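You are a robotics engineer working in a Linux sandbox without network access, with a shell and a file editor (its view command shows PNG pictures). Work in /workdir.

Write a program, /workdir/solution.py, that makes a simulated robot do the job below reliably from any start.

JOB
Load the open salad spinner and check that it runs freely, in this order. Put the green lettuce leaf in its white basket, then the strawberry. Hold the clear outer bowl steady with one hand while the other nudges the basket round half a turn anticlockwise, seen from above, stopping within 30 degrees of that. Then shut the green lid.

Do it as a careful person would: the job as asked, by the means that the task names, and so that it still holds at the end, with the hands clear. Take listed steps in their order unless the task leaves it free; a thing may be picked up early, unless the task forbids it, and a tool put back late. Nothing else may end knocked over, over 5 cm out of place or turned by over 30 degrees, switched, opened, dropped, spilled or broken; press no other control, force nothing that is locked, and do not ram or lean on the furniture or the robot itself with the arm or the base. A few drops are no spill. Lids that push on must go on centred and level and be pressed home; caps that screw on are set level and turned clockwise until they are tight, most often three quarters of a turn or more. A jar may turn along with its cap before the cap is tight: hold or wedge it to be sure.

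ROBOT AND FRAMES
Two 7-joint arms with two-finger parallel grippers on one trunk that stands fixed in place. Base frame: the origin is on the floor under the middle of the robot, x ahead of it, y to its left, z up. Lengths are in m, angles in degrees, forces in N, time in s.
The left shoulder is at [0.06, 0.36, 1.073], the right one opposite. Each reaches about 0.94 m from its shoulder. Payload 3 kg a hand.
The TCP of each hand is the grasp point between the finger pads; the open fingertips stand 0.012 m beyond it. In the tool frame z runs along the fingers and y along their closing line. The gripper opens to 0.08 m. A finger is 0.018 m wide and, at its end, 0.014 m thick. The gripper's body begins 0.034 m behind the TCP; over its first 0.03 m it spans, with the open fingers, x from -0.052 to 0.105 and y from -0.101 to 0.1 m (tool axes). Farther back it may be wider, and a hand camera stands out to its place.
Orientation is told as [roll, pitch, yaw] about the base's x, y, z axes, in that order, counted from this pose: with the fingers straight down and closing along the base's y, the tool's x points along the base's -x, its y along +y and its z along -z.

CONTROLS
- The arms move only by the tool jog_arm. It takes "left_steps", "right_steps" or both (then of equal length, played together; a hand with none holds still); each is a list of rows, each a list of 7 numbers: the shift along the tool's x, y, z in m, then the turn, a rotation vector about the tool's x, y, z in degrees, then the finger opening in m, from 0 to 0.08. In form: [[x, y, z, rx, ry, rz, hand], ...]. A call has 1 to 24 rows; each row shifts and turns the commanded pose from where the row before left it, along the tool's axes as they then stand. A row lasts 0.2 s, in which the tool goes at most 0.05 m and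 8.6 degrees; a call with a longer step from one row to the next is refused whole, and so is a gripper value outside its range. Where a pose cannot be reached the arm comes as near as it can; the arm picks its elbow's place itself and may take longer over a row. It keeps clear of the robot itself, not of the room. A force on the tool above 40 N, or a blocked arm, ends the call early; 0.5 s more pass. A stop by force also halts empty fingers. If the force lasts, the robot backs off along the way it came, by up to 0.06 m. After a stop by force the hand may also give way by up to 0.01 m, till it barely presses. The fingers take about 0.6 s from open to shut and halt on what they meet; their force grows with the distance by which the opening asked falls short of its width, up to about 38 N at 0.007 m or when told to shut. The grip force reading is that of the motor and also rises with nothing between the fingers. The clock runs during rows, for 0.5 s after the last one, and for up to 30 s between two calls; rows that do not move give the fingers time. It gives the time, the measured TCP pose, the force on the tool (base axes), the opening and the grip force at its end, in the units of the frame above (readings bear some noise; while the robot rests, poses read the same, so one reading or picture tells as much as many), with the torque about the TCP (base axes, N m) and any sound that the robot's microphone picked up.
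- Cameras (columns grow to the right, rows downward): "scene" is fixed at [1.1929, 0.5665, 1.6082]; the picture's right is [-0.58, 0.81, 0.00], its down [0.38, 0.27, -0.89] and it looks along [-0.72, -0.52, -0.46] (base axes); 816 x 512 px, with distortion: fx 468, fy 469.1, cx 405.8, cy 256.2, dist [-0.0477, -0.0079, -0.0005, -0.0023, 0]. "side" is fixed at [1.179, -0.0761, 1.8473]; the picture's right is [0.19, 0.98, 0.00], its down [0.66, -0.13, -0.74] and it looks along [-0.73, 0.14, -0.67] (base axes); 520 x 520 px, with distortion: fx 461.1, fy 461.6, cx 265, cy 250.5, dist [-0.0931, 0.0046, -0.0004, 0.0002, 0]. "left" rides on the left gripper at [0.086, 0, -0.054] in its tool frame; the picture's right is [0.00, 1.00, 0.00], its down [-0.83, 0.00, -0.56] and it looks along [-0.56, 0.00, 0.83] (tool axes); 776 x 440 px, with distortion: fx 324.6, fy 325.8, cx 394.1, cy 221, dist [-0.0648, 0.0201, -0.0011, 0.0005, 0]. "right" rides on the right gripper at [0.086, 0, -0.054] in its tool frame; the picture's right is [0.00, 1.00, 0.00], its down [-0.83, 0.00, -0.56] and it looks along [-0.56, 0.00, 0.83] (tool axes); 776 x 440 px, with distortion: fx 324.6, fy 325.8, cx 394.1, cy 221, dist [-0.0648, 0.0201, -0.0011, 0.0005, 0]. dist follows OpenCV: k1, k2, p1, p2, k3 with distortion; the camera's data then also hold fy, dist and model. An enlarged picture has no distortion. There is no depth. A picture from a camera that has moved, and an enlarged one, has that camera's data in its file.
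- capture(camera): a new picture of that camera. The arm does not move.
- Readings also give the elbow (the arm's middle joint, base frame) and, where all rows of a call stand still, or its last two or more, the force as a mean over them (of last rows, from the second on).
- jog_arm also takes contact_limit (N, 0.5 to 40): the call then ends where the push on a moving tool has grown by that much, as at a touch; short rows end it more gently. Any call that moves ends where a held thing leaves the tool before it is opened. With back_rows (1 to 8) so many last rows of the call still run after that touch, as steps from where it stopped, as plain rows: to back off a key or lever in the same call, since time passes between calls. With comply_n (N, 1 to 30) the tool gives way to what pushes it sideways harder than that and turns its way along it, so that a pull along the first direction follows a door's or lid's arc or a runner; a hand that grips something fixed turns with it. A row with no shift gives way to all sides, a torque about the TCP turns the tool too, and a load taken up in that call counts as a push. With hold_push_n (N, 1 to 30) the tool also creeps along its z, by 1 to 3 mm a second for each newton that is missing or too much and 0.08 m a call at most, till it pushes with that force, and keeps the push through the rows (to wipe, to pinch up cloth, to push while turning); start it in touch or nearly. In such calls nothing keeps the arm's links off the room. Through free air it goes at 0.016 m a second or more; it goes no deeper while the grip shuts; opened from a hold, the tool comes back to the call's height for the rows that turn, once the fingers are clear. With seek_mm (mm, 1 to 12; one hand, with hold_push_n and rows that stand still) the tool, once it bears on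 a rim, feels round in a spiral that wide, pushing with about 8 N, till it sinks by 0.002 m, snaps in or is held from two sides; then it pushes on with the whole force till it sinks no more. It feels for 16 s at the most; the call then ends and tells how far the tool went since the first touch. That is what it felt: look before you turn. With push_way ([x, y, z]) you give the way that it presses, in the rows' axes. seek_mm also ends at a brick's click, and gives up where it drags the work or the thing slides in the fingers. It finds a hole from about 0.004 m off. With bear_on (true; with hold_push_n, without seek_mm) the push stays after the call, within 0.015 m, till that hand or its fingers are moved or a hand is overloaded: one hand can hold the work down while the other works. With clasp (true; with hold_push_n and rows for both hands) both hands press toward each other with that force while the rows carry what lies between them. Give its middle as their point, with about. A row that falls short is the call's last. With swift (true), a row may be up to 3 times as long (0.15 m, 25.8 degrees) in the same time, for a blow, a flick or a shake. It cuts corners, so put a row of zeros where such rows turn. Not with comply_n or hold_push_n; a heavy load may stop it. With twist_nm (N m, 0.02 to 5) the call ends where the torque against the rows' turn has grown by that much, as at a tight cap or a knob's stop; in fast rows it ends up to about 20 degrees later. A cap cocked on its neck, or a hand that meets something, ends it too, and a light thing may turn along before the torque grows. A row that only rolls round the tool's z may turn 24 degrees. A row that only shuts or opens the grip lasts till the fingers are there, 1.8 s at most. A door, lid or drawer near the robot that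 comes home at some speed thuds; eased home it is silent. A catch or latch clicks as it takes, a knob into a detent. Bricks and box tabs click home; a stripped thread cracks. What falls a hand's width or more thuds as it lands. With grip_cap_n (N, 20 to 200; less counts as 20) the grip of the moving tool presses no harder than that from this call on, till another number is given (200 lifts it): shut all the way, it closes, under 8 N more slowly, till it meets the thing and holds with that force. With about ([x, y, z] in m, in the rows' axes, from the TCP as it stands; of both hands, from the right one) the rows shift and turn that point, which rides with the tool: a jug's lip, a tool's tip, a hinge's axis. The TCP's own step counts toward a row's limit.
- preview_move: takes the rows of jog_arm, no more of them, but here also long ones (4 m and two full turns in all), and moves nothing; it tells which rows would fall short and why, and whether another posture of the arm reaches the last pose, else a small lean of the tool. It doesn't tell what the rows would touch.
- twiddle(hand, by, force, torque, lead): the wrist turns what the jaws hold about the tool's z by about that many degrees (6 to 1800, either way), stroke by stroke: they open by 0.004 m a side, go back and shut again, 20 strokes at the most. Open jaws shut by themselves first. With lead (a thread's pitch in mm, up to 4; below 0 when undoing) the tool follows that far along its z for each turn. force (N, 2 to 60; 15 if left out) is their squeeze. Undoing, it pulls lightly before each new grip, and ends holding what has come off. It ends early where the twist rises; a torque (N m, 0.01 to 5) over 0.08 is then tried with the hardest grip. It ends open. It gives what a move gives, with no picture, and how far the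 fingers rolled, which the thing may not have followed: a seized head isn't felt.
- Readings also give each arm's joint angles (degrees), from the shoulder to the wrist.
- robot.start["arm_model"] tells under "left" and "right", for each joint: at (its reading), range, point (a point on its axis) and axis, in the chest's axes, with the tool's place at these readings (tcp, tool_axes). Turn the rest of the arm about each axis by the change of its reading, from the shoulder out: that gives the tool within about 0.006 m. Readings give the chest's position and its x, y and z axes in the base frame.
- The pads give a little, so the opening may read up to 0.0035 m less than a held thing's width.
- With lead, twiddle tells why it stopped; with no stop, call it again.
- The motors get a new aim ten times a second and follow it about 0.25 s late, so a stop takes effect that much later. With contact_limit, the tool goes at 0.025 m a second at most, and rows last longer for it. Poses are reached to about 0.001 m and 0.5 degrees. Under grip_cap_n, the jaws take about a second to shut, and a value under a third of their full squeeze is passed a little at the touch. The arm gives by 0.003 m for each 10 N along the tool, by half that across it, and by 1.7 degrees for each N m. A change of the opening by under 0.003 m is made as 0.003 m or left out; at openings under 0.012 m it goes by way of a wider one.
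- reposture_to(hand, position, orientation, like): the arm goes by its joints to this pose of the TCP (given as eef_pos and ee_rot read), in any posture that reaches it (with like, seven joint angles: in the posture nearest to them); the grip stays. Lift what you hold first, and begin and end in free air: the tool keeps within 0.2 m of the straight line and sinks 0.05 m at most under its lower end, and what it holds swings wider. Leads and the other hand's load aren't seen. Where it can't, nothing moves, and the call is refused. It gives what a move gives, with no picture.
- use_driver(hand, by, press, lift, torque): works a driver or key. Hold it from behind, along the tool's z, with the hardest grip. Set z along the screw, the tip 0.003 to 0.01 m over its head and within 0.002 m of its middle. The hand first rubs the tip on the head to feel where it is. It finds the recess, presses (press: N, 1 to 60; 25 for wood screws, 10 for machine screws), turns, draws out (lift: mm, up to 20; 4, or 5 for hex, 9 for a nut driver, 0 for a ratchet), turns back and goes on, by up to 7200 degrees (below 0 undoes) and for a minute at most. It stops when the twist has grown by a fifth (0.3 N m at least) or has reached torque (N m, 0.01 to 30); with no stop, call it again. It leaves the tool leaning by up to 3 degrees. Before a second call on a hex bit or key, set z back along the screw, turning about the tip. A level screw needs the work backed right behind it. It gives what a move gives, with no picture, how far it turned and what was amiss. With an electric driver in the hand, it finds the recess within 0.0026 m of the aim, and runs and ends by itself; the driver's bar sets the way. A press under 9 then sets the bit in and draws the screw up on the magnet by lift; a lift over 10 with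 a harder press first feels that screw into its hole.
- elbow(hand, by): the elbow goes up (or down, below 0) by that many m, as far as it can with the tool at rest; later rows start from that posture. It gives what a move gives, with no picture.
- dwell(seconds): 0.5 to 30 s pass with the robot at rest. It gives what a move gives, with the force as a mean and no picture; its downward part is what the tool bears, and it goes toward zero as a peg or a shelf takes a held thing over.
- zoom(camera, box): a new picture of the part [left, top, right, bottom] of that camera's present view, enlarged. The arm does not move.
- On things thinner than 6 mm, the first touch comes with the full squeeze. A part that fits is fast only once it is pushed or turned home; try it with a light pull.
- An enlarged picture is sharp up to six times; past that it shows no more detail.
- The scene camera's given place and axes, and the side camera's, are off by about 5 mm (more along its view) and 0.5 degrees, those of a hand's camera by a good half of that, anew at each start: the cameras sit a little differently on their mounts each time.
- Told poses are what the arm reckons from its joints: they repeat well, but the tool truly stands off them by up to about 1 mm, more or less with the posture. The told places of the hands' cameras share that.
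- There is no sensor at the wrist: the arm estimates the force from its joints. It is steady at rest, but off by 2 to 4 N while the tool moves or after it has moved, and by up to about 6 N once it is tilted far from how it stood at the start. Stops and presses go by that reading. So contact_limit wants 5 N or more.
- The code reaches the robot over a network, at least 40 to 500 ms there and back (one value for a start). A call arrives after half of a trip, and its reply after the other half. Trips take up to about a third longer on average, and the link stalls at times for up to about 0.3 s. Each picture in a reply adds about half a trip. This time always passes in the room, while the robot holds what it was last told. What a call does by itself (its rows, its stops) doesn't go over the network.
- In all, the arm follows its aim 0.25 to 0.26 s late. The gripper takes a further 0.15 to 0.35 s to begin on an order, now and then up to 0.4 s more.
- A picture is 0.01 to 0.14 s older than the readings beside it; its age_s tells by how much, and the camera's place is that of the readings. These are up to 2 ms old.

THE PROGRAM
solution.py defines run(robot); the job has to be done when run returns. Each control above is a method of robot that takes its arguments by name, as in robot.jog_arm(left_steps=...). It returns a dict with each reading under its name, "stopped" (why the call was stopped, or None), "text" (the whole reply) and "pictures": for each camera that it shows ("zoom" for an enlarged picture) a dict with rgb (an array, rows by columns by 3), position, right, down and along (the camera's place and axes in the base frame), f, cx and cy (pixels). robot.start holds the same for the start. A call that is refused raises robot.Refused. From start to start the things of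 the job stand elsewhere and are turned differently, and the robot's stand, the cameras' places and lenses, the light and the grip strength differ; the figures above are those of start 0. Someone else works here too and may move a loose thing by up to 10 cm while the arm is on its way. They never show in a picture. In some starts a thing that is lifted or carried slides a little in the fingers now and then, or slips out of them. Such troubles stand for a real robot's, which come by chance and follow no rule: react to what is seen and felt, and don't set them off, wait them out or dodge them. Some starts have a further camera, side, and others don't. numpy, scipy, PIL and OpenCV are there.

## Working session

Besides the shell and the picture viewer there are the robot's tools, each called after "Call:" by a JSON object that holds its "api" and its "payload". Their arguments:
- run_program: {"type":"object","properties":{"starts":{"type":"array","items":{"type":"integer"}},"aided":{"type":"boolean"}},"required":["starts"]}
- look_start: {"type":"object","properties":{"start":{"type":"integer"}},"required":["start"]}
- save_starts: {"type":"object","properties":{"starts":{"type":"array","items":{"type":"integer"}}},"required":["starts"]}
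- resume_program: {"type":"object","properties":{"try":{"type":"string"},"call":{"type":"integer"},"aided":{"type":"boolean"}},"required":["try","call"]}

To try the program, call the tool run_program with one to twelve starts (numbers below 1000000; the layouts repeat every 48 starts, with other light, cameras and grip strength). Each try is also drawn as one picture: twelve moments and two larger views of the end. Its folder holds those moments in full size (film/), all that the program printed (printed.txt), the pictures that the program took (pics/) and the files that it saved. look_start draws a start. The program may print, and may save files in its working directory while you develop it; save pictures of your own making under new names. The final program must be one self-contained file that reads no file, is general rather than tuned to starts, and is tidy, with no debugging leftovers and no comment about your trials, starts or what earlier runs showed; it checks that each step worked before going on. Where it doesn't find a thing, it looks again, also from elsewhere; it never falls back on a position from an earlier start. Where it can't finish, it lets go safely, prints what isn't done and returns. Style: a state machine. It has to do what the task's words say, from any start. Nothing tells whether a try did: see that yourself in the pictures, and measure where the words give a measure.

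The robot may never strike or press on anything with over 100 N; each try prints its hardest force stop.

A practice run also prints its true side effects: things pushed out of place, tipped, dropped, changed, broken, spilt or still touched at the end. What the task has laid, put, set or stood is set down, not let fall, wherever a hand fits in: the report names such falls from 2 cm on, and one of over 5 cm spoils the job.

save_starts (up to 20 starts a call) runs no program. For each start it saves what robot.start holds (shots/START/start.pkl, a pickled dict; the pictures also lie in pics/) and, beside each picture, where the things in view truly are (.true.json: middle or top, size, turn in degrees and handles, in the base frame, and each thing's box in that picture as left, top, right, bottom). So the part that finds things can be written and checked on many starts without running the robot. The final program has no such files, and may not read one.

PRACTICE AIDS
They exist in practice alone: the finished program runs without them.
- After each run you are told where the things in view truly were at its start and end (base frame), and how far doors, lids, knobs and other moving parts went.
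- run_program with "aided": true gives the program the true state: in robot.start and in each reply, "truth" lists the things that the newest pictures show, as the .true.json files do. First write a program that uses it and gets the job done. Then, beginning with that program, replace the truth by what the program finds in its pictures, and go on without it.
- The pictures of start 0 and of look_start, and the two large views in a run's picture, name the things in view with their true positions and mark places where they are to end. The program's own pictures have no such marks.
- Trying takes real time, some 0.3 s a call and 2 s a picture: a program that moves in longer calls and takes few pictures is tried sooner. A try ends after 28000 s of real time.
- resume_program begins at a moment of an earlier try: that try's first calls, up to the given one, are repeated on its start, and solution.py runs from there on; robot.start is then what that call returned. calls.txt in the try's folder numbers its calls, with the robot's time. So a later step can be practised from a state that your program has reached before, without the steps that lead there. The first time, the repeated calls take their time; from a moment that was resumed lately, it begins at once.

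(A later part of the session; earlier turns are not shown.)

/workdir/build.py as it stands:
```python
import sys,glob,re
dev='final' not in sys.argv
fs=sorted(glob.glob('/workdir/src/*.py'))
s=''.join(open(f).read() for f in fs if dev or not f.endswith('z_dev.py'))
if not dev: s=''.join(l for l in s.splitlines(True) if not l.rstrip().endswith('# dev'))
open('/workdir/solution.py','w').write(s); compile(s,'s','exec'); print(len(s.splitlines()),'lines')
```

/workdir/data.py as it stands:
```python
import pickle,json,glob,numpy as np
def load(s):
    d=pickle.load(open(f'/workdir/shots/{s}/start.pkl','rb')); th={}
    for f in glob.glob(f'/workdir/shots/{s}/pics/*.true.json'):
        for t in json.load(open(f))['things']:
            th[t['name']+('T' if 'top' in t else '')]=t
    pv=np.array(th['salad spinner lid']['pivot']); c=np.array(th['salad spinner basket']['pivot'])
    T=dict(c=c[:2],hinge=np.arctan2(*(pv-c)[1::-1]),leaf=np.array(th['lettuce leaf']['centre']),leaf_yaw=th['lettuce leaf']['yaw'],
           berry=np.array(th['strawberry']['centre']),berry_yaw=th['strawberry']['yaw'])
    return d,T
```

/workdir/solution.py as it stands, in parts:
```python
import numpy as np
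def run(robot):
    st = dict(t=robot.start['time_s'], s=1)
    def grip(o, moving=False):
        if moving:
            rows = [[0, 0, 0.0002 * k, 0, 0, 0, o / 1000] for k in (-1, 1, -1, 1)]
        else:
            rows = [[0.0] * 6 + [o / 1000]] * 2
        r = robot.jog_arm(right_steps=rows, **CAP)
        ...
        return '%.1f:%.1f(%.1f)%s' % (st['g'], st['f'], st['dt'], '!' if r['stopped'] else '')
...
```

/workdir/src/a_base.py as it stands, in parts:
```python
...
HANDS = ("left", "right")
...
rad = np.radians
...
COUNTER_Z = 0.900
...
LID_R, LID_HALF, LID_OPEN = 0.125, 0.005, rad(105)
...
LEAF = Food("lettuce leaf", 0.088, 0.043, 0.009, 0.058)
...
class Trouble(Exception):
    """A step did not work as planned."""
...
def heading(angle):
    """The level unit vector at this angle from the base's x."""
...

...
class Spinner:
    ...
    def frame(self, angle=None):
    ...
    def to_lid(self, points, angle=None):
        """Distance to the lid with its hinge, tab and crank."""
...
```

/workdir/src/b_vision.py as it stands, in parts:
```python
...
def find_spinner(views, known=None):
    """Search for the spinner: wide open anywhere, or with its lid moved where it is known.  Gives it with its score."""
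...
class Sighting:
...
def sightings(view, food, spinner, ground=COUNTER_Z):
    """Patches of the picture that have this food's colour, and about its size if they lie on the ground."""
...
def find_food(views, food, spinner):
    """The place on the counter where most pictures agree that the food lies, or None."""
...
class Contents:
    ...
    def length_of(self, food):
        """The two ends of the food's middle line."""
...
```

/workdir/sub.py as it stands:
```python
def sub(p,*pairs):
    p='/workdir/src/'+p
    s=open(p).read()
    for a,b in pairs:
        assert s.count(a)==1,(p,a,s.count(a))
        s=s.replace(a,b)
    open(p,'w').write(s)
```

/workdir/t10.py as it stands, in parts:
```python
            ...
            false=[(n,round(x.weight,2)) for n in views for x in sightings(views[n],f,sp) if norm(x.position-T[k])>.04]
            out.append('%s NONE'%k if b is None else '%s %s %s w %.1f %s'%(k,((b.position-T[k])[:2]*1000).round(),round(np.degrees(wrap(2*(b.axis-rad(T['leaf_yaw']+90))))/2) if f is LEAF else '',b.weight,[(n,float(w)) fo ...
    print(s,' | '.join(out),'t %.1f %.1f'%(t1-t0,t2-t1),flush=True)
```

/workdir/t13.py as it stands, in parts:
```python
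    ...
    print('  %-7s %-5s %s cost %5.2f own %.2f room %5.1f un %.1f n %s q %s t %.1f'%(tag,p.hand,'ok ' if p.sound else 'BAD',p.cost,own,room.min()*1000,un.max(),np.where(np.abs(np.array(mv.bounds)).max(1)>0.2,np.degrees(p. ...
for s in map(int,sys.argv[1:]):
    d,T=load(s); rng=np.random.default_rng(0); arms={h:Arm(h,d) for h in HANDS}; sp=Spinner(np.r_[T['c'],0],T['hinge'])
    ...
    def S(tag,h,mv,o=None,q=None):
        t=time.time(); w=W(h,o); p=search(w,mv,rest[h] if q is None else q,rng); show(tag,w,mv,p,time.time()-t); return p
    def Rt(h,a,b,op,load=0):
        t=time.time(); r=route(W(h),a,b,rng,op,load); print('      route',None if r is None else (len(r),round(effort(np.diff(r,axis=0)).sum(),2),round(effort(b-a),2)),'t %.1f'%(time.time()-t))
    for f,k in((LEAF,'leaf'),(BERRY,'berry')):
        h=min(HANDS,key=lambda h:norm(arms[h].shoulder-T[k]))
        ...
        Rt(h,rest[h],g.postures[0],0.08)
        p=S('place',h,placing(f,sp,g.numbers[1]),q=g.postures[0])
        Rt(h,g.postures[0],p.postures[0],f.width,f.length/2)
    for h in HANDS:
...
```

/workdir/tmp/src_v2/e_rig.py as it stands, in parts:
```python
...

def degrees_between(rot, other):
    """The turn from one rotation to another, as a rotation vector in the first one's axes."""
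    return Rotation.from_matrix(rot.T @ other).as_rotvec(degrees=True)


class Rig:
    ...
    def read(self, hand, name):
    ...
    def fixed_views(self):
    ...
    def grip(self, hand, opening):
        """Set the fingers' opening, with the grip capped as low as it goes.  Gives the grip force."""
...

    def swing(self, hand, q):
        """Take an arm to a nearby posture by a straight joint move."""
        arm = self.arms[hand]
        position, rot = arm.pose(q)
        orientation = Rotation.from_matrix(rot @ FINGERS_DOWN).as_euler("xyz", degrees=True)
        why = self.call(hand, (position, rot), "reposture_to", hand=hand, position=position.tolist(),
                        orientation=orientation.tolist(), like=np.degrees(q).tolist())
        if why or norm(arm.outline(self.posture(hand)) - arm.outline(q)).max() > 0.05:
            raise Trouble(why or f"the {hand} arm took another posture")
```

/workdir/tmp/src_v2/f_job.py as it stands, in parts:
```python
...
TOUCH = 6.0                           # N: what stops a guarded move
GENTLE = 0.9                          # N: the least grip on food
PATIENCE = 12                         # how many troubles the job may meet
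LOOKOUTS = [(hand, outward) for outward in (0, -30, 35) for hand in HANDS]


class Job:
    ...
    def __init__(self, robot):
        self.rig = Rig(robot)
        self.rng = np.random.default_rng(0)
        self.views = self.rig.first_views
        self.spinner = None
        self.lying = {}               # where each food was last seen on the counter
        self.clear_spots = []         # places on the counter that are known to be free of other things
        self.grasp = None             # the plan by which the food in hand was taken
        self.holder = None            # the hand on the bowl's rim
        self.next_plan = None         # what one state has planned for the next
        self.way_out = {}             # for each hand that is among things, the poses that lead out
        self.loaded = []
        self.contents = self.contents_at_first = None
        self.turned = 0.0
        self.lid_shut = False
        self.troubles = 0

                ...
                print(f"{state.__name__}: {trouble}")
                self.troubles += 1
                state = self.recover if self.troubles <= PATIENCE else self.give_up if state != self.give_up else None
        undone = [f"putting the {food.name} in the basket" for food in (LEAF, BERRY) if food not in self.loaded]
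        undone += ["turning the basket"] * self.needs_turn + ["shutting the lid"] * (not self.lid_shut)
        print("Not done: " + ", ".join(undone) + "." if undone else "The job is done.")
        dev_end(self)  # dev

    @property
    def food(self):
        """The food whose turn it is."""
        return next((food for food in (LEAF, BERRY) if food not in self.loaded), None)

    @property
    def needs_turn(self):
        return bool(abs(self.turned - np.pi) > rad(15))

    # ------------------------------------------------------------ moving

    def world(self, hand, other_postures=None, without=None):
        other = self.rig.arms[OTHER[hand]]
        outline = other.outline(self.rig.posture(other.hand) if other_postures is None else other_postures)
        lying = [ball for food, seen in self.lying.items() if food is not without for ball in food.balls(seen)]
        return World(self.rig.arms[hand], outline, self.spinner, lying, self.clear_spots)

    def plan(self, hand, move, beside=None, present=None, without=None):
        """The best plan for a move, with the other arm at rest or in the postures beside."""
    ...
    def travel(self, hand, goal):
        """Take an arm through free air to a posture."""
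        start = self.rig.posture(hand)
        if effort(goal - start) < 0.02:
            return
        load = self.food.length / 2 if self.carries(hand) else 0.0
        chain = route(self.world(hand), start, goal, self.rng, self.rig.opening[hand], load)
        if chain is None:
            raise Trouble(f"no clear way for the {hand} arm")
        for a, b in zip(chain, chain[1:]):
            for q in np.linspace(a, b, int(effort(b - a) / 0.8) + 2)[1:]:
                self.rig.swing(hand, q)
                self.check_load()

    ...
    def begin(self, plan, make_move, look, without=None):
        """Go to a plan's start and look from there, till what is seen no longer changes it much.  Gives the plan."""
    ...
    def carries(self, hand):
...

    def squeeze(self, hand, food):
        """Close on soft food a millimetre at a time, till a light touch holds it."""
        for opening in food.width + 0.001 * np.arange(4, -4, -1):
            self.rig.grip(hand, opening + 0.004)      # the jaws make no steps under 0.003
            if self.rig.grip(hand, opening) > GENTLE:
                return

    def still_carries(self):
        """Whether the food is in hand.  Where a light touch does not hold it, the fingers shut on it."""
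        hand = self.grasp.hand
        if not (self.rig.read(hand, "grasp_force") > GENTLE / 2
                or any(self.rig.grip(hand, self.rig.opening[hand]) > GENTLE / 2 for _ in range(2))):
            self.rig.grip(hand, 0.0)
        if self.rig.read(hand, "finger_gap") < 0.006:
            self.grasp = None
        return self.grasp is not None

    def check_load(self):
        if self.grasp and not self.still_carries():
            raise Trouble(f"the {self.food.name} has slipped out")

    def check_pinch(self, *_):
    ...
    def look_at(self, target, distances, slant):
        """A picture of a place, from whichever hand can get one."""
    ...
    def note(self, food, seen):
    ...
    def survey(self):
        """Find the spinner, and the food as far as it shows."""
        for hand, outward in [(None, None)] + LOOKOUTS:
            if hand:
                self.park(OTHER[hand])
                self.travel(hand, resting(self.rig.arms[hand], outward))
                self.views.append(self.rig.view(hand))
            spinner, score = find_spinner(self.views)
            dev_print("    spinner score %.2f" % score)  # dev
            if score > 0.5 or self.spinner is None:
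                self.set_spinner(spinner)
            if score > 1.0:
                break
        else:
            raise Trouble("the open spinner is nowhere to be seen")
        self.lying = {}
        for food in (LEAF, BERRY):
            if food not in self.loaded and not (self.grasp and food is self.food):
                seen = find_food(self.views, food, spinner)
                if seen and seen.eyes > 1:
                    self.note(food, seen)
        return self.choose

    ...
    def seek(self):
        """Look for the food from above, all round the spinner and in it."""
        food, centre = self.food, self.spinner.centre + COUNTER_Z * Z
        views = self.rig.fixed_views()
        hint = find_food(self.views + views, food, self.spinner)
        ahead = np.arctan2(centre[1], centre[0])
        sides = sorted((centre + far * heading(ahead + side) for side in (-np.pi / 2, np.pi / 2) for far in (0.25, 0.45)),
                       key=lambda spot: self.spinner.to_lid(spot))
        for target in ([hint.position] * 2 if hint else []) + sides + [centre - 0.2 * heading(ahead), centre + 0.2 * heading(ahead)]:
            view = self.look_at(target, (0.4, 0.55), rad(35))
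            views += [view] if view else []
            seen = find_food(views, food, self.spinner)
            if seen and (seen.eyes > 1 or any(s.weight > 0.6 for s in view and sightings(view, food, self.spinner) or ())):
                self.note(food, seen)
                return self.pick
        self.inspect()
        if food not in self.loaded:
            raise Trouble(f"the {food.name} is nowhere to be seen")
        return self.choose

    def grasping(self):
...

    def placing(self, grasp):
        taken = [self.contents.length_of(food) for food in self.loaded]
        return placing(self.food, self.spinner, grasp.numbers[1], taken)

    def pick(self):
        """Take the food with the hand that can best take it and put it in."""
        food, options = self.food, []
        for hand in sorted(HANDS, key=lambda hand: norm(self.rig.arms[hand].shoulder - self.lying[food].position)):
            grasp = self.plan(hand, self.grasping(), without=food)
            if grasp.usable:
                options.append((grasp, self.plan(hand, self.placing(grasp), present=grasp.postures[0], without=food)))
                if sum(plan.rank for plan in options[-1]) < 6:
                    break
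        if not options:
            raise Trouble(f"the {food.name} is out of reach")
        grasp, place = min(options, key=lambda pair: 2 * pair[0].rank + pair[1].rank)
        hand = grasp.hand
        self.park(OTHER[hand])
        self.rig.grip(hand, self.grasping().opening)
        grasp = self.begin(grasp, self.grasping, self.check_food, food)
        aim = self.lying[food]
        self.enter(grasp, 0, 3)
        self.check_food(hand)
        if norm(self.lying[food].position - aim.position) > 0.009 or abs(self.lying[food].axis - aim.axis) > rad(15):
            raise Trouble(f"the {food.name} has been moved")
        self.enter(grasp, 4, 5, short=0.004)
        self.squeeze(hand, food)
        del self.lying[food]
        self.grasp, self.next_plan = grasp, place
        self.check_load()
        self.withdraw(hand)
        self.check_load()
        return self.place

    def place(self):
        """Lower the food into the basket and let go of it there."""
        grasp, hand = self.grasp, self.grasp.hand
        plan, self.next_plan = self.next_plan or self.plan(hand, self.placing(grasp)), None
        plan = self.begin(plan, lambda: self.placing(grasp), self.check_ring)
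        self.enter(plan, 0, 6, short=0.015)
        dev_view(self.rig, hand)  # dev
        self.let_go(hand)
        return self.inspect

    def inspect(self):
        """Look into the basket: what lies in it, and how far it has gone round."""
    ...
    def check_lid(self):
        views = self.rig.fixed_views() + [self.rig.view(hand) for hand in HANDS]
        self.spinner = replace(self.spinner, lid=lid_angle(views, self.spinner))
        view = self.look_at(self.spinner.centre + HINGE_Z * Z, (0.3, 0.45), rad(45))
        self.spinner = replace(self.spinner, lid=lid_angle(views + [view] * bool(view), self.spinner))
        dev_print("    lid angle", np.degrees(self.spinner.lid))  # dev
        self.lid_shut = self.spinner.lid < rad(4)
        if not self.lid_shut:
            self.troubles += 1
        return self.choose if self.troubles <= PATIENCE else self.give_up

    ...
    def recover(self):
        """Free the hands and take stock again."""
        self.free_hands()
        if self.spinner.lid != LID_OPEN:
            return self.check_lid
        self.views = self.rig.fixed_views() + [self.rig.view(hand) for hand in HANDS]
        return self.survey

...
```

```bash
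cd /workdir && python - <<'EOF'
from sub import sub
sub('f_job.py',
('''GENTLE = 0.9                          # N: the least grip on food
''','''GENTLE = 0.8                          # N: the grip that food is taken with
'''),
('''LOOKOUTS = [(hand, outward) for outward in (0, -30, 35) for hand in HANDS]
''','''LOOKOUTS = [(hand, outward) for outward in (0, -30, 35) for hand in HANDS]
SURROUNDINGS = np.array([(0, 0.25, 0), (0, -0.25, 0), (0, 0.45, 0), (0, -0.45, 0), (-0.2, 0, 0), (0.2, 0, 0)])
'''),
('''        self.holder = None ''','''        self.load = ()                # spheres round that food (tool frame)
        self.holder = None '''),
('''        self.lid_shut = False
''',''),
('''    # ------------------------------------------------------------ moving
''','''    @property
    def lid_shut(self):
        return self.spinner is not None and self.spinner.lid < rad(10)

    # ------------------------------------------------------------ moving
'''),
('''        load = self.food.length / 2 if self.carries(hand) else 0.0
''','''        load = self.load if self.carries(hand) else ()
'''),
('''    def squeeze(self, hand, food):
        """Close on soft food a millimetre at a time, till a light touch holds it."""
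        for opening in food.width + 0.001 * np.arange(4, -4, -1):
            self.rig.grip(hand, opening + 0.004)      # the jaws make no steps under 0.003
            if self.rig.grip(hand, opening) > GENTLE:
                return

    def still_carries(self):
        """Whether the food is in hand.  Where a light touch does not hold it, the fingers shut on it."""
        hand = self.grasp.hand
        if not (self.rig.read(hand, "grasp_force") > GENTLE / 2
                or any(self.rig.grip(hand, self.rig.opening[hand]) > GENTLE / 2 for _ in range(2))):
            self.rig.grip(hand, 0.0)
        if self.rig.read(hand, "finger_gap") < 0.006:
            self.grasp = None
        return self.grasp is not None
''','''    def squeeze(self, hand, food):
        """Close on soft food till a light touch holds it: each try backs off, and ends a millimetre narrower."""
        for opening in np.arange(food.width + 0.004, 0.7 * food.width, -0.001):
            self.rig.grip(hand, opening + 2 * JAW_STEP)
            if self.rig.narrow(hand) > GENTLE or self.rig.narrow(hand) > GENTLE:
                return
        raise Trouble(f"the {food.name} is not between the fingers")

    def still_carries(self):
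        """Whether the food is in hand.  Where the touch has faded, the fingers follow it up."""
        hand = self.grasp.hand
        if self.rig.read(hand, "grasp_force") > GENTLE / 2:
            return True
        if any(self.rig.grip(hand, self.rig.opening[hand]) > GENTLE / 2 for _ in range(2)):
            return True
        while self.rig.opening[hand] > 0.6 * self.food.width:
            if self.rig.narrow(hand) > GENTLE:
                return True
        self.grasp = None
        return False
'''),
('''            spinner, score = find_spinner(self.views)
''','''            spinner, score = find_spinner(self.views, self.spinner)
'''),
('''        """Look for the food from above, all round the spinner and in it."""
        food, centre = self.food, self.spinner.centre + COUNTER_Z * Z
        views = self.rig.fixed_views()
        hint = find_food(self.views + views, food, self.spinner)
        ahead = np.arctan2(centre[1], centre[0])
        sides = sorted((centre + far * heading(ahead + side) for side in (-np.pi / 2, np.pi / 2) for far in (0.25, 0.45)),
                       key=lambda spot: self.spinner.to_lid(spot))
        for target in ([hint.position] * 2 if hint else []) + sides + [centre - 0.2 * heading(ahead), centre + 0.2 * heading(ahead)]:
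            view = self.look_at(target, (0.4, 0.55), rad(35))
            views += [view] if view else []
            seen = find_food(views, food, self.spinner)
            if seen and (seen.eyes > 1 or any(s.weight > 0.6 for s in view and sightings(view, food, self.spinner) or ())):
                self.note(food, seen)
                return self.pick
        self.inspect()
        if food not in self.loaded:
            raise Trouble(f"the {food.name} is nowhere to be seen")
        return self.choose
''','''        """Look for the food from above: in the basket, where it seems to lie, and all round the spinner."""
        food, views = self.food, []
        self.inspect()
        if self.food is not food:
            return self.choose
        hint = find_food(self.views, food, self.spinner)
        spots = sorted(self.spinner.centre + COUNTER_Z * Z + SURROUNDINGS, key=self.spinner.to_lid)
        for target in ([hint.position] if hint else []) + spots:
            views += filter(None, [self.look_at(target, (0.4, 0.55), rad(35))])
            seen = find_food(views, food, self.spinner)
            if seen and seen.weight > 0.5:
                self.note(food, seen)
                return self.pick
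        raise Trouble(f"the {food.name} is nowhere to be seen")
'''),
('''    def placing(self, grasp):
        taken = [self.contents.length_of(food) for food in self.loaded]
        return placing(self.food, self.spinner, grasp.numbers[1], taken)
''','''    def as_held(self, grasp):
        """Spheres round the food that a grasp takes, in the tool frame."""
        balls = self.food.balls(self.lying[self.food])
        return np.c_[(balls[:, :3] - grasp.positions[-1]) @ grasp.rots[-1], balls[:, 3]]

    def placing(self, load):
        return placing(self.food, load, self.spinner, [self.contents.length_of(food) for food in self.loaded])
'''),
('''                options.append((grasp, self.plan(hand, self.placing(grasp), present=grasp.postures[0], without=food)))
''','''                place = self.plan(hand, self.placing(self.as_held(grasp)), present=grasp.postures[0], without=food)
                options.append((grasp, place))
'''),
('''        del self.lying[food]
        self.grasp, self.next_plan = grasp, place
        self.check_load()
''','''        self.grasp, self.load, self.next_plan = grasp, self.as_held(grasp), place
        del self.lying[food]
'''),
('''        grasp, hand = self.grasp, self.grasp.hand
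        plan, self.next_plan = self.next_plan or self.plan(hand, self.placing(grasp)), None
        plan = self.begin(plan, lambda: self.placing(grasp), self.check_ring)
''','''        hand = self.grasp.hand
        plan, self.next_plan = self.next_plan or self.plan(hand, self.placing(self.load)), None
        plan = self.begin(plan, lambda: self.placing(self.load), self.check_ring)
'''),
('''        self.lid_shut = self.spinner.lid < rad(4)
''',''),
('''        if self.spinner.lid != LID_OPEN:
            return self.check_lid
''','''        if self.spinner.lid < rad(45):
            return self.check_lid
'''))
sub('e_rig.py',
('''def degrees_between(''','''JAW_STEP = 0.003                      # the fingers make no smaller steps


def degrees_between('''),
('''    def swing(self, hand, q):''','''    def narrow(self, hand):
        """Close the fingers by their smallest step, which a slightly smaller order is rounded up to.  Gives the force."""
        return self.grip(hand, self.read(hand, "finger_gap") - JAW_STEP + 0.0004)

    def swing(self, hand, q):'''))
s=open('t13.py').read()
s=s.replace("""        p=S('place',h,placing(f,sp,g.numbers[1]),q=g.postures[0])
        Rt(h,g.postures[0],p.postures[0],f.width,f.length/2)""","""        b=f.balls(Sighting(T[k],rad(T[k+'_yaw']+90),1)); ld=np.c_[(b[:,:3]-g.positions[-1])@g.rots[-1],b[:,3]]
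        p=S('place',h,placing(f,ld,sp),q=g.postures[0])
        Rt(h,g.postures[0],p.postures[0],f.width,ld)""").replace("def Rt(h,a,b,op,load=0)","def Rt(h,a,b,op,load=())").replace("    for f,k in((LEAF,'leaf')","    T['leaf']=T['leaf']+0.015*heading(rad(T['leaf_yaw']+90))*LEAFSIGN\n    for f,k in((LEAF,'leaf')").replace("for s in map","LEAFSIGN=1\nfor s in map")
open('t13.py','w').write(s)
EOF
python build.py; export OMP_NUM_THREADS=1 OPENBLAS_NUM_THREADS=1; sed -i "s/((b.position-T\[k\])\[:2\]\*1000).round()/((b.position-T[k])@turn(Z,rad(T['leaf_yaw']+90))*1000).round()[:2]/" t10.py; timeout 500 python t10.py 2>&1 | cut -c1-220; grep -n "truth" runs/013_start1/printed.txt | tail -5
```

```text
1462 lines
0 sp [ 2. -1.] -0.2 sc 2.44 | leaf [ 7. -3.] 3 w 2.4  | berry [-1. -4.]  w 2.1  | sp [4. 2.] -0.7 sc 1.03 t 0.7 0.8
1 sp [-1. -4.] 1.0 sc 2.34 | leaf [10. -2.] -3 w 3.0  | berry [-2.  0.]  w 3.3  | sp [3. 6.] 0.0 sc 0.90 t 0.6 1.0
2 sp [-3. -0.] 0.1 sc 2.35 | leaf [ 8. -2.] -3 w 2.9  | berry [-1. -0.]  w 3.0  | sp [ 5. -0.] -0.3 sc 0.81 t 0.6 0.8
3 sp [2. 0.] -0.5 sc 2.40 | leaf [ 8. -0.] 0 w 2.9  | berry [-3. -2.]  w 2.4  | sp [4. 3.] -0.8 sc 0.95 t 0.6 0.8
4 sp [ 1. -2.] 0.3 sc 1.56 | leaf [10.  4.] 1 w 3.0  | berry [ 3. -0.]  w 1.1  | sp [-5. -6.] -1.4 sc 0.54 t 0.6 0.8
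5 sp [ 2. -2.] -0.1 sc 2.55 | leaf [10. -3.] -2 w 3.1  | berry NONE | sp [ 5. -1.] 0.1 sc 0.90 t 0.7 0.9
6 sp [-5. -0.] -0.5 sc 1.98 | leaf NONE | berry [-1.  3.]  w 2.6  | sp [8. 6.] 1.9 sc 0.56 t 0.6 0.8
7 sp [5. 3.] 1.0 sc 2.18 | leaf [14. -3.] -4 w 2.5  | berry [3. 1.]  w 1.0  | sp [6. 2.] 0.9 sc 0.94 t 0.6 0.8
8 sp [-0.  1.] -0.2 sc 2.33 | leaf [9. 3.] 3 w 2.8  | berry [-6.  1.]  w 1.7 [('scene', 0.04)] | sp [16.  3.] 0.0 sc 0.56 t 0.7 0.8
9 sp [-3. -1.] 0.3 sc 2.44 | leaf [9. 1.] 3 w 3.1  | berry [ 3. -3.]  w 3.4  | sp [ 8. 10.] 1.3 sc 0.65 t 0.7 1.0
10 sp [ 1. -2.] -0.4 sc 3.11 | leaf [6. 3.] 1 w 1.8  | berry [-5.  2.]  w 1.8 [('scene', 0.15)] | sp [-2. -5.] -0.5 sc 0.77 t 0.6 0.7
11 sp [-1. -1.] 0.5 sc 2.59 | leaf [7. 0.] -3 w 2.0  | berry [-5. -1.]  w 1.9  | sp [ -9. -16.] 1.1 sc 0.77 t 0.5 0.7
12 sp [ 2. -2.] -0.4 sc 2.74 | leaf [7. 5.] 2 w 1.9  | berry [0. 9.]  w 1.3  | sp [-0. -0.] -0.2 sc 0.66 t 0.6 0.8
13 sp [2. 1.] 0.2 sc 2.37 | leaf [2. 0.] -4 w 2.7  | berry [-10.   2.]  w 2.0 [('scene', 0.56)] | sp [22.  2.] -0.2 sc 0.76 t 0.6 0.7
14 sp [4. 0.] 0.1 sc 2.17 | leaf [6. 1.] 0 w 2.6  | berry [-3.  2.]  w 1.0  | sp [ 8. -2.] -0.1 sc 1.04 t 0.6 0.8
15 sp [ 1. -0.] -0.8 sc 3.33 | leaf [ 5. -2.] 0 w 3.0  | berry [-0. -6.]  w 1.4  | sp [12.  1.] 0.6 sc 0.93 t 0.7 0.8
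16 sp [-3. -3.] 0.5 sc 3.00 | leaf [10.  4.] 1 w 3.0  | berry [3. 3.]  w 3.3  | sp [ -7. -11.] 0.6 sc 0.94 t 0.7 0.9
17 sp [-2.  0.] -1.0 sc 2.39 | leaf [ 6. -1.] 0 w 2.9  | berry NONE | sp [-4. 10.] -0.5 sc 0.38 t 0.6 0.9
18 sp [-0.  1.] 0.4 sc 1.91 | leaf [10.  6.] 4 w 2.9  | berry [0. 1.]  w 1.5  | sp [ 5. -4.] -0.5 sc 0.82 t 0.7 1.1
19 sp [ 3. -0.] -0.1 sc 2.26 | leaf [10.  5.] 4 w 1.9  | berry [0. 5.]  w 3.2  | sp [ 5. -6.] -0.7 sc 0.82 t 0.6 0.9
20 sp [-3. -1.] 0.3 sc 2.85 | leaf [ 9. -1.] 3 w 3.0  | berry [-8. -5.]  w 1.1  | sp [-368.  247.] -83.5 sc 0.20 t 0.6 0.8
21 sp [-2.  0.] 0.0 sc 2.88 | leaf [11. -0.] -2 w 2.9  | berry NONE | sp [ 5. -9.] 1.4 sc 0.54 t 0.6 0.9
22 sp [-2. -2.] -0.1 sc 3.08 | leaf [12. -3.] -3 w 2.9  | berry [0. 3.]  w 1.5  | sp [  8. -17.] 1.2 sc 0.89 t 0.7 0.9
23 sp [1. 1.] -0.5 sc 1.73 | leaf [13. -2.] -1 w 2.8  | berry [ 7. -6.]  w 1.5  | sp [  9. -15.] -5.1 sc 0.58 t 0.7 1.1
205:        truth leaf ([0.687, 0.079, 0.92], -115.0, 0) | strawberry ([0.681, 0.137, 0.933], -66.0, 58) | basket 147.9
210:        truth leaf ([0.709, 0.075, 0.92], -85.0, 0) | strawberry ([0.675, 0.122, 0.933], -36.0, 58) | basket 177.5
238:        truth leaf ([0.71, 0.075, 0.92], -85.0, 0) | spinner ([0.715, 0.118, 0.964], -90.0, 0) | basket 177.2
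240:        truth leaf ([0.721, 0.067, 0.931], -72.0, 5) | strawberry ([0.677, 0.106, 0.942], -20.0, 63) | spinner ([0.718, 0.114, 0.972], -75.0, 5) | basket 174.9 | lid 47.5
244:        truth leaf ([0.706, 0.075, 0.92], -80.0, 0) | strawberry ([0.653, 0.11, 0.93], -87.0, 48) | spinner ([0.707, 0.118, 0.964], -83.0, 0) | basket 175.7 | lid -0.0
```

```bash
cd /workdir && sed -n 222,250p runs/013_start1/printed.txt | cut -c1-220; export OMP_NUM_THREADS=1 OPENBLAS_NUM_THREADS=1; (timeout 560 python t13.py 0 1 2 3 4 5 6 7 8 9 10 11 > tmp/t13a.txt 2>&1 &) ; timeout 560 python t13.py 12 13 14 15 16 17 18 19 20 21 22 23 > tmp/t13b.txt 2>&1; sleep 15; cat tmp/t13a.txt tmp/t13b.txt | grep -vE "route \(" | awk '/^[0-9]/ {print; next} /BAD|None/ || ($5+0>5) {print}' | cut -c1-170
```

```text
    spinner [0.7048 0.1193] -0.9 ERR [-2.2  1.3] -0.5
    lid score 0.20
    spinner [0.7048 0.1193] -1.3 ERR [-2.2  1.3] -0.9
    contents ['1.09', '0.82'] turned 176 true 177.5
STATE choose 331.0
STATE shut 331.0
    plan shutting left cost 6.13 fault 0.0006 [ 0.283  0.637  3.091  0.22   0.361 -0.108] [  23.   26.  -12.   78.  -33.    5. -138.]
    plan shutting right cost 6.17 fault 0.0572 [0.179 0.505 3.562 0.298 0.006 0.073] [  47.   77.  -92.   26.    5.   17. -103.]
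       339.9 left jog_ar at [0.6885 0.1093 1.1808] off [ 0.4 -0.5 -0.2] F [ 0.7  0.  -0.9] gap 0.0696/0.0700 0.0 N 
       342.4 left repost at [0.8545 0.1224 1.3107] off [0.2 0.  0.7] F [-1.7  0.   0. ] gap 0.0696/0.0700 0.0 N 
    lid score 0.29
    spinner [0.7048 0.1193] -0.3 ERR [-2.2  1.3] 0.2
    plan shutting left cost 5.94 fault 0.0005 [ 0.283  0.637  3.091  0.22   0.361 -0.108] [  23.   26.  -12.   78.  -36.    6. -135.]
       346.9 left jog_ar at [0.9113 0.1186 1.2916] off [ 0.3  0.2 -0. ] F [-0.4  0.7  0.7] gap 0.0696/0.0700 0.0 N 
       349.1 left jog_ar at [0.9112 0.1185 1.2918] off [0.2 0.1 0.2] F [-0.4  0.6  0.9] gap 0.0536/0.0540 0.1 N 
       355.6 left jog_ar at [0.9113 0.1185 1.2919] off [0.3 0.1 0.3] F [0.  1.2 1.3] gap 0.0502/0.0480 5.4 N 
        truth leaf ([0.71, 0.075, 0.92], -85.0, 0) | spinner ([0.715, 0.118, 0.964], -90.0, 0) | basket 177.2
       361.3 left jog_ar at [0.6733 0.1183 1.2434] off [25.1 -1.3 20.2] F [-0.6 -0.6 -0.2] gap 0.0481/0.0480 1.2 N stopped in row 22 (left hand): the held thing left the tool; the commanded pose is now the
        truth leaf ([0.721, 0.067, 0.931], -72.0, 5) | strawberry ([0.677, 0.106, 0.942], -20.0, 63) | spinner ([0.718, 0.114, 0.972], -75.0, 5) | basket 174.9 | lid 47.5
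       364.0 left jog_ar at [0.673  0.1185 1.2434] off [-0.3  0.2  0. ] F [-0.1  1.1  1.4] gap 0.0600/0.0601 0.0 N  heard: thud
       365.8 left jog_ar at [0.6382 0.1241 1.2782] off [-0.3  0.1 -0.6] F [-0.4 -0.6 -0.8] gap 0.0600/0.0601 0.1 N 
STATE check_lid 365.8
        truth leaf ([0.706, 0.075, 0.92], -80.0, 0) | strawberry ([0.653, 0.11, 0.93], -87.0, 48) | spinner ([0.707, 0.118, 0.964], -83.0, 0) | basket 175.7 | lid -0.0
    plan looking left cost 0.58 fault 0.0000 [-1.339  0.099  2.635  0.369] [  24.    2.   -2.   93.    0.   55. -189.]
       371.1 left repost at [0.6764 0.1125 1.3039] off [0.7 0.1 0.6] F [0.3 1.1 1.2] gap 0.0600/0.0601 0.1 N 
    lid angle 3.0000000000000004
STATE choose 371.1
STATE retire 371.1
       374.5 left repost at [0.6265 0.3992 1.369 ] off [-0.2  0.3 -0.4] F [-0.7 -1.  -0.6] gap 0.0600/0.0601 0.0 N 
0 [0.617 0.178] hinge -180 [ 0.663 -0.211] [0.628 0.395]
  hold    right BAD cost  4.73 own 1.50 room -15.3 un 2.1 n [ 75. -14.  25.] q [  28    6   13  115  -25   38 -103] t 2.5
  lid     right ok  cost  6.75 own 4.95 room  13.8 un 0.6 n [ 20. -30.  -3.  12. -13.   5.] q [ -11   18   96  124 -126  100  -63] t 5.0
1 [0.706 0.12 ] hinge 0 [ 0.637 -0.223] [0.541 0.183]
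  hold    right BAD cost  6.30 own 0.65 room  -6.9 un 5.0 n [-35.  32. -16.] q [ 16  56  18  33   0  79 -17] t 2.2
  lid     left  ok  cost  7.02 own 5.79 room  12.8 un 0.1 n [ 15. -57. 180.  -7.  53.  10.] q [ 31  27 -21  81  -8  -2  20] t 4.9
  lid     right BAD cost  6.96 own 5.17 room  14.5 un 0.1 n [ 16. -43. 201. -14.   5.  -5.] q [ 42  73 -74  19  -6  18  73] t 1.4
2 [0.653 0.162] hinge -154 [ 0.543 -0.353] [0.583 0.387]
  place   right ok  cost  7.99 own 5.51 room   0.6 un 1.8 n [119.    -40.      5.     -0.041   0.007   1.01 ] q [  4  68  76  39 -26  91 -73] t 3.0
  hold    right BAD cost  3.94 own 0.98 room -13.8 un 1.6 n [ 55. -43. -20.] q [-14  86 112  71 -70 105 -99] t 2.2
  nudge   right BAD cost  5.07 own 1.43 room -18.9 un 2.1 n [147. 187. -14.  -5.] q [ 65  66 -74  34  79  97  76] t 3.0
  hold    left  BAD cost  7.82 own 1.22 room -33.7 un 5.3 n [-131.   41.  -22.] q [ -15   54   51   41  -28  118 -181] t 1.2
  lid     right ok  cost  8.31 own 6.81 room  16.1 un 0.4 n [ 31. -17.  68.  -5. -13.   1.] q [  54  -18   -3  111  -18   52 -148] t 4.7
3 [ 0.718 -0.092] hinge -83 [ 0.786 -0.505] [0.75  0.118]
  hold    right BAD cost  3.16 own 0.07 room -26.9 un 2.1 n [-45. -19.  -5.] q [ -11    5   24  110   10   59 -135] t 2.4
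  lid     left  BAD cost  8.72 own 6.88 room   8.2 un 0.2 n [ 16. -27. 202.  -4.  52. -12.] q [  13   59   67   50   51   11 -102] t 1.4
4 [0.681 0.028] hinge 171 [ 0.766 -0.307] [0.588 0.298]
5 [0.633 0.054] hinge -16 [ 0.535 -0.169] [0.805 0.341]
  hold    right BAD cost  3.77 own 1.16 room  -4.3 un 1.6 n [-63.  25.  22.] q [19 31  0 69 17 95 17] t 2.3
6 [ 0.623 -0.04 ] hinge -99 [ 0.746 -0.283] [0.536 0.235]
  leaf    right ok  cost 10.08 own 5.72 room  -0.5 un 3.5 n [203.     33.      0.      0.002   0.028   0.022   0.015] q [ -67   63   83  110  -77   43 -161] t 2.8
  hold    right BAD cost  3.49 own 0.40 room  -0.7 un 1.9 n [ 43.  -5. -13.] q [  21   43  -10   48   13  104 -203] t 2.3
  hold    left  BAD cost  4.69 own 0.66 room -27.5 un 2.6 n [-197.    7.  -16.] q [  -4   71   94   39  -64  119 -161] t 2.2
7 [0.807 0.116] hinge 172 [ 0.683 -0.415] [0.793 0.397]
  place   right ok  cost  7.63 own 5.02 room  -0.5 un 1.9 n [ 78.    -40.      2.     -0.043  -0.002   1.009] q [  1  75  86  37 -51  69 -41] t 2.7
  place   left  BAD cost 11.50 own 8.40 room  -6.9 un 1.6 n [70.    -8.    -3.    -0.042  0.008  1.02 ] q [ 45  75 -97  35  79 101  76] t 3.0
  nudge   left  BAD cost  4.11 own 1.27 room  -8.9 un 1.6 n [-144.  -37.  -14.   -0.] q [  49   60  -73   47   62  110 -191] t 3.1
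  hold    right BAD cost  5.86 own 3.06 room -67.0 un 1.5 n [123. -33.  35.] q [  11   50   17   53    8   46 -198] t 1.0
  lid     left  ok  cost  7.96 own 6.64 room  16.5 un 0.3 n [ 30. -15.  70.   1. -12.  -0.] q [  18  -18    5  111   -8   53 -160] t 4.8
  lid     right BAD cost 14.62 own 10.64 room  -6.4 un 2.1 n [ 40. -10.  43. -17. -35.  12.] q [ 126   26  -89   99  -22   31 -116] t 2.9
8 [0.669 0.039] hinge -101 [ 0.557 -0.333] [0.622 0.523]
  hold    right BAD cost  6.62 own 0.04 room -29.0 un 5.3 n [47. 29. -4.] q [ 54  55 -71  60  63  96 -33] t 2.2
  hold    left  BAD cost  3.70 own 0.31 room -57.7 un 2.1 n [160. -18.  11.] q [-10  64  77  39 -51 112   5] t 1.1
9 [0.726 0.035] hinge 51 [ 0.707 -0.292] [0.583 0.401]
  hold    right BAD cost  3.04 own 0.17 room -26.1 un 1.8 n [-104.  -23.    8.] q [  12   54   12   33    3   87 -195] t 2.1
  hold    left  BAD cost  3.01 own 0.20 room  -0.6 un 1.9 n [ 43. -27.  -9.] q [-10  15  27 101   0  52  22] t 2.3
  lid     right BAD cost  7.27 own 5.05 room  13.2 un 0.2 n [ 12. -54. 208. -33.  96.  -9.] q [ 11  79  98  37  -2  10 -87] t 1.3
10 [ 0.649 -0.029] hinge 128 [ 0.553 -0.31 ] [0.518 0.229]
  hold    right BAD cost  5.16 own 0.09 room -54.8 un 3.7 n [-199.  -52.   -6.] q [ -24   84  115   66  -80  116 -154] t 1.1
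  hold    left  BAD cost  3.66 own 0.35 room -23.8 un 2.0 n [-42.  47. -12.] q [  55   40  -57   72   44   97 -186] t 2.2
11 [ 0.632 -0.023] hinge -179 [ 0.678 -0.366] [0.554 0.161]
12 [0.663 0.057] hinge -171 [ 0.776 -0.225] [0.733 0.329]
  hold    right BAD cost  3.36 own 0.37 room  -1.5 un 1.9 n [ 52. -21. -12.] q [-37  87 112 101 -73  97 -76] t 2.5
  lid     right ok  cost  5.04 own 3.35 room  16.1 un 0.4 n [ 11. -14.  46.   6. -11.   2.] q [  43  -29    8  129  -49   42 -110] t 5.2
13 [ 0.781 -0.065] hinge -87 [ 0.805 -0.265] [0.683 0.195]
  leaf    right ok  cost  5.42 own 3.84 room  -0.4 un 0.8 n [ 4.    53.     0.     0.002  0.003  0.007  0.012] q [ -31   24   34  109 -149    2  -47] t 3.2
  hold    right BAD cost  3.78 own 0.42 room -37.6 un 2.1 n [-59.  -8. -13.] q [  54   30  -56   87   43   79 -147] t 1.1
  hold    left  BAD cost  3.28 own 0.55 room -14.5 un 1.5 n [-163.   36.  -15.] q [   3   56   39   35  -13   96 -135] t 2.2
  lid     left  BAD cost  6.90 own 4.65 room  12.5 un 0.7 n [  7. -20. 203. -16.  84. -11.] q [  8  79  96  45  -6  20 -74] t 1.4
14 [0.614 0.11 ] hinge -176 [ 0.552 -0.157] [0.731 0.312]
15 [0.627 0.016] hinge 93 [ 0.624 -0.222] [0.604 0.363]
  hold    right BAD cost  5.50 own 1.06 room  -4.3 un 3.1 n [193. -34. -21.] q [  -4   79  116   37  -83  129 -156] t 2.4
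  hold    left  BAD cost  6.41 own 0.23 room -11.3 un 4.9 n [-51.  21. -10.] q [  16   50    5   37    3  106 -202] t 2.5
16 [0.625 0.033] hinge 19 [ 0.56  -0.193] [0.754 0.445]
  lid     right ok  cost  7.56 own 6.36 room  15.1 un 0.0 n [ 26. -23. 175.   3.  52.  -4.] q [ 46  27 -19  77 -12   7  23] t 4.9
17 [0.725 0.033] hinge 72 [ 0.565 -0.283] [0.938 0.303]
  hold    left  BAD cost  3.07 own 0.00 room -21.9 un 2.1 n [ 43. -48.   0.] q [ -2  11  21 104   5  57  42] t 2.3
  lid     right BAD cost  3.33 own 1.19 room   4.0 un 0.4 n [  0. -55. 205.  19.  -7.   1.] q [  0  77  95  58   2  10 -81] t 3.8
18 [0.452 0.463] hinge 109 [0.71  0.287] [0.325 0.733]
  hold    right BAD cost  5.98 own 3.06 room  -6.6 un 1.5 n [ 64. -11. -35.] q [ 89  35 -23  81  31  31 -45] t 2.1
  lid     right BAD cost  7.45 own 4.88 room   1.2 un 0.5 n [  4. -23. 205.  45. -25.  11.] q [ 40  79  94  50  -1   5 -78] t 1.3
19 [ 0.703 -0.113] hinge 171 [ 0.727 -0.334] [0.887 0.343]
  lid     left  ok  cost  8.83 own 7.21 room  19.7 un 0.4 n [ 35. -42.  10.   1. -10.  -1.] q [  38  -18   18  130 -111   51  -54] t 4.8
20 [ 0.704 -0.051] hinge 98 [ 0.758 -0.453] [0.669 0.469]
  hold    right BAD cost  4.85 own 2.00 room -30.1 un 1.6 n [-135.   18.  -28.] q [-34  88 109  73 -76  83  -8] t 1.1
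  hold    left  BAD cost  3.35 own 0.07 room -26.9 un 2.1 n [37. 25. -5.] q [  51    8  -22  108   12   53 -105] t 2.3
21 [0.655 0.193] hinge 99 [ 0.733 -0.27 ] [0.741 0.407]
  berry   left  ok  cost 12.72 own 1.86 room  -0.5 un 10.4 n [-138.      54.      -5.       0.       0.012    0.026    0.005] q [ -9  25 -16 101  63  77  50] t 3.0
  hold    right BAD cost  4.25 own 1.32 room -27.4 un 1.6 n [-134.   49.  -23.] q [  1  84 111  46 -87  87  -1] t 2.1
  hold    left  BAD cost  6.82 own 0.71 room  -1.8 un 5.0 n [-76.  47.  17.] q [ 13  34 -17  67  30  84 110] t 2.4
  lid     right BAD cost  5.98 own 3.40 room  -0.5 un 0.9 n [  0. -33. 209.  16. -11.  12.] q [ 17  75  92  53  22  14 -96] t 1.3
22 [0.715 0.134] hinge 57 [ 0.595 -0.269] [0.676 0.399]
  hold    right BAD cost  6.57 own 0.90 room -30.6 un 4.6 n [-118.  -32.   19.] q [  20   49    6   45   12   70 -198] t 1.0
  lid     right BAD cost  4.83 own 3.21 room   9.3 un 0.1 n [  0. -48. 183.  15.  -2.  12.] q [ 38  62  10  23  -1  16 -11] t 1.4
23 [0.598 0.02 ] hinge 0 [ 0.566 -0.242] [0.707 0.45 ]
```

```bash
cd /workdir && python build.py && grep -n "def squeeze" -A 24 solution.py | head -40
```

```text
1462 lines
1105:    def squeeze(self, hand, food):
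1106-        """Close on soft food till a light touch holds it: each try backs off, and ends a millimetre narrower."""
1107-        for opening in np.arange(food.width + 0.004, 0.7 * food.width, -0.001):
1108-            self.rig.grip(hand, opening + 2 * JAW_STEP)
1109-            if self.rig.narrow(hand) > GENTLE or self.rig.narrow(hand) > GENTLE:
1110-                return
1111-        raise Trouble(f"the {food.name} is not between the fingers")
1112-
1113-    def still_carries(self):
1114-        """Whether the food is in hand.  Where the touch has faded, the fingers follow it up."""
1115-        hand = self.grasp.hand
1116-        if self.rig.read(hand, "grasp_force") > GENTLE / 2:
1117-            return True
1118-        if any(self.rig.grip(hand, self.rig.opening[hand]) > GENTLE / 2 for _ in range(2)):
1119-            return True
1120-        while self.rig.opening[hand] > 0.6 * self.food.width:
1121-            if self.rig.narrow(hand) > GENTLE:
1122-                return True
1123-        self.grasp = None
1124-        return False
1125-
1126-    def check_load(self):
1127-        if self.grasp and not self.still_carries():
1128-            raise Trouble(f"the {self.food.name} has slipped out")
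1129-
```

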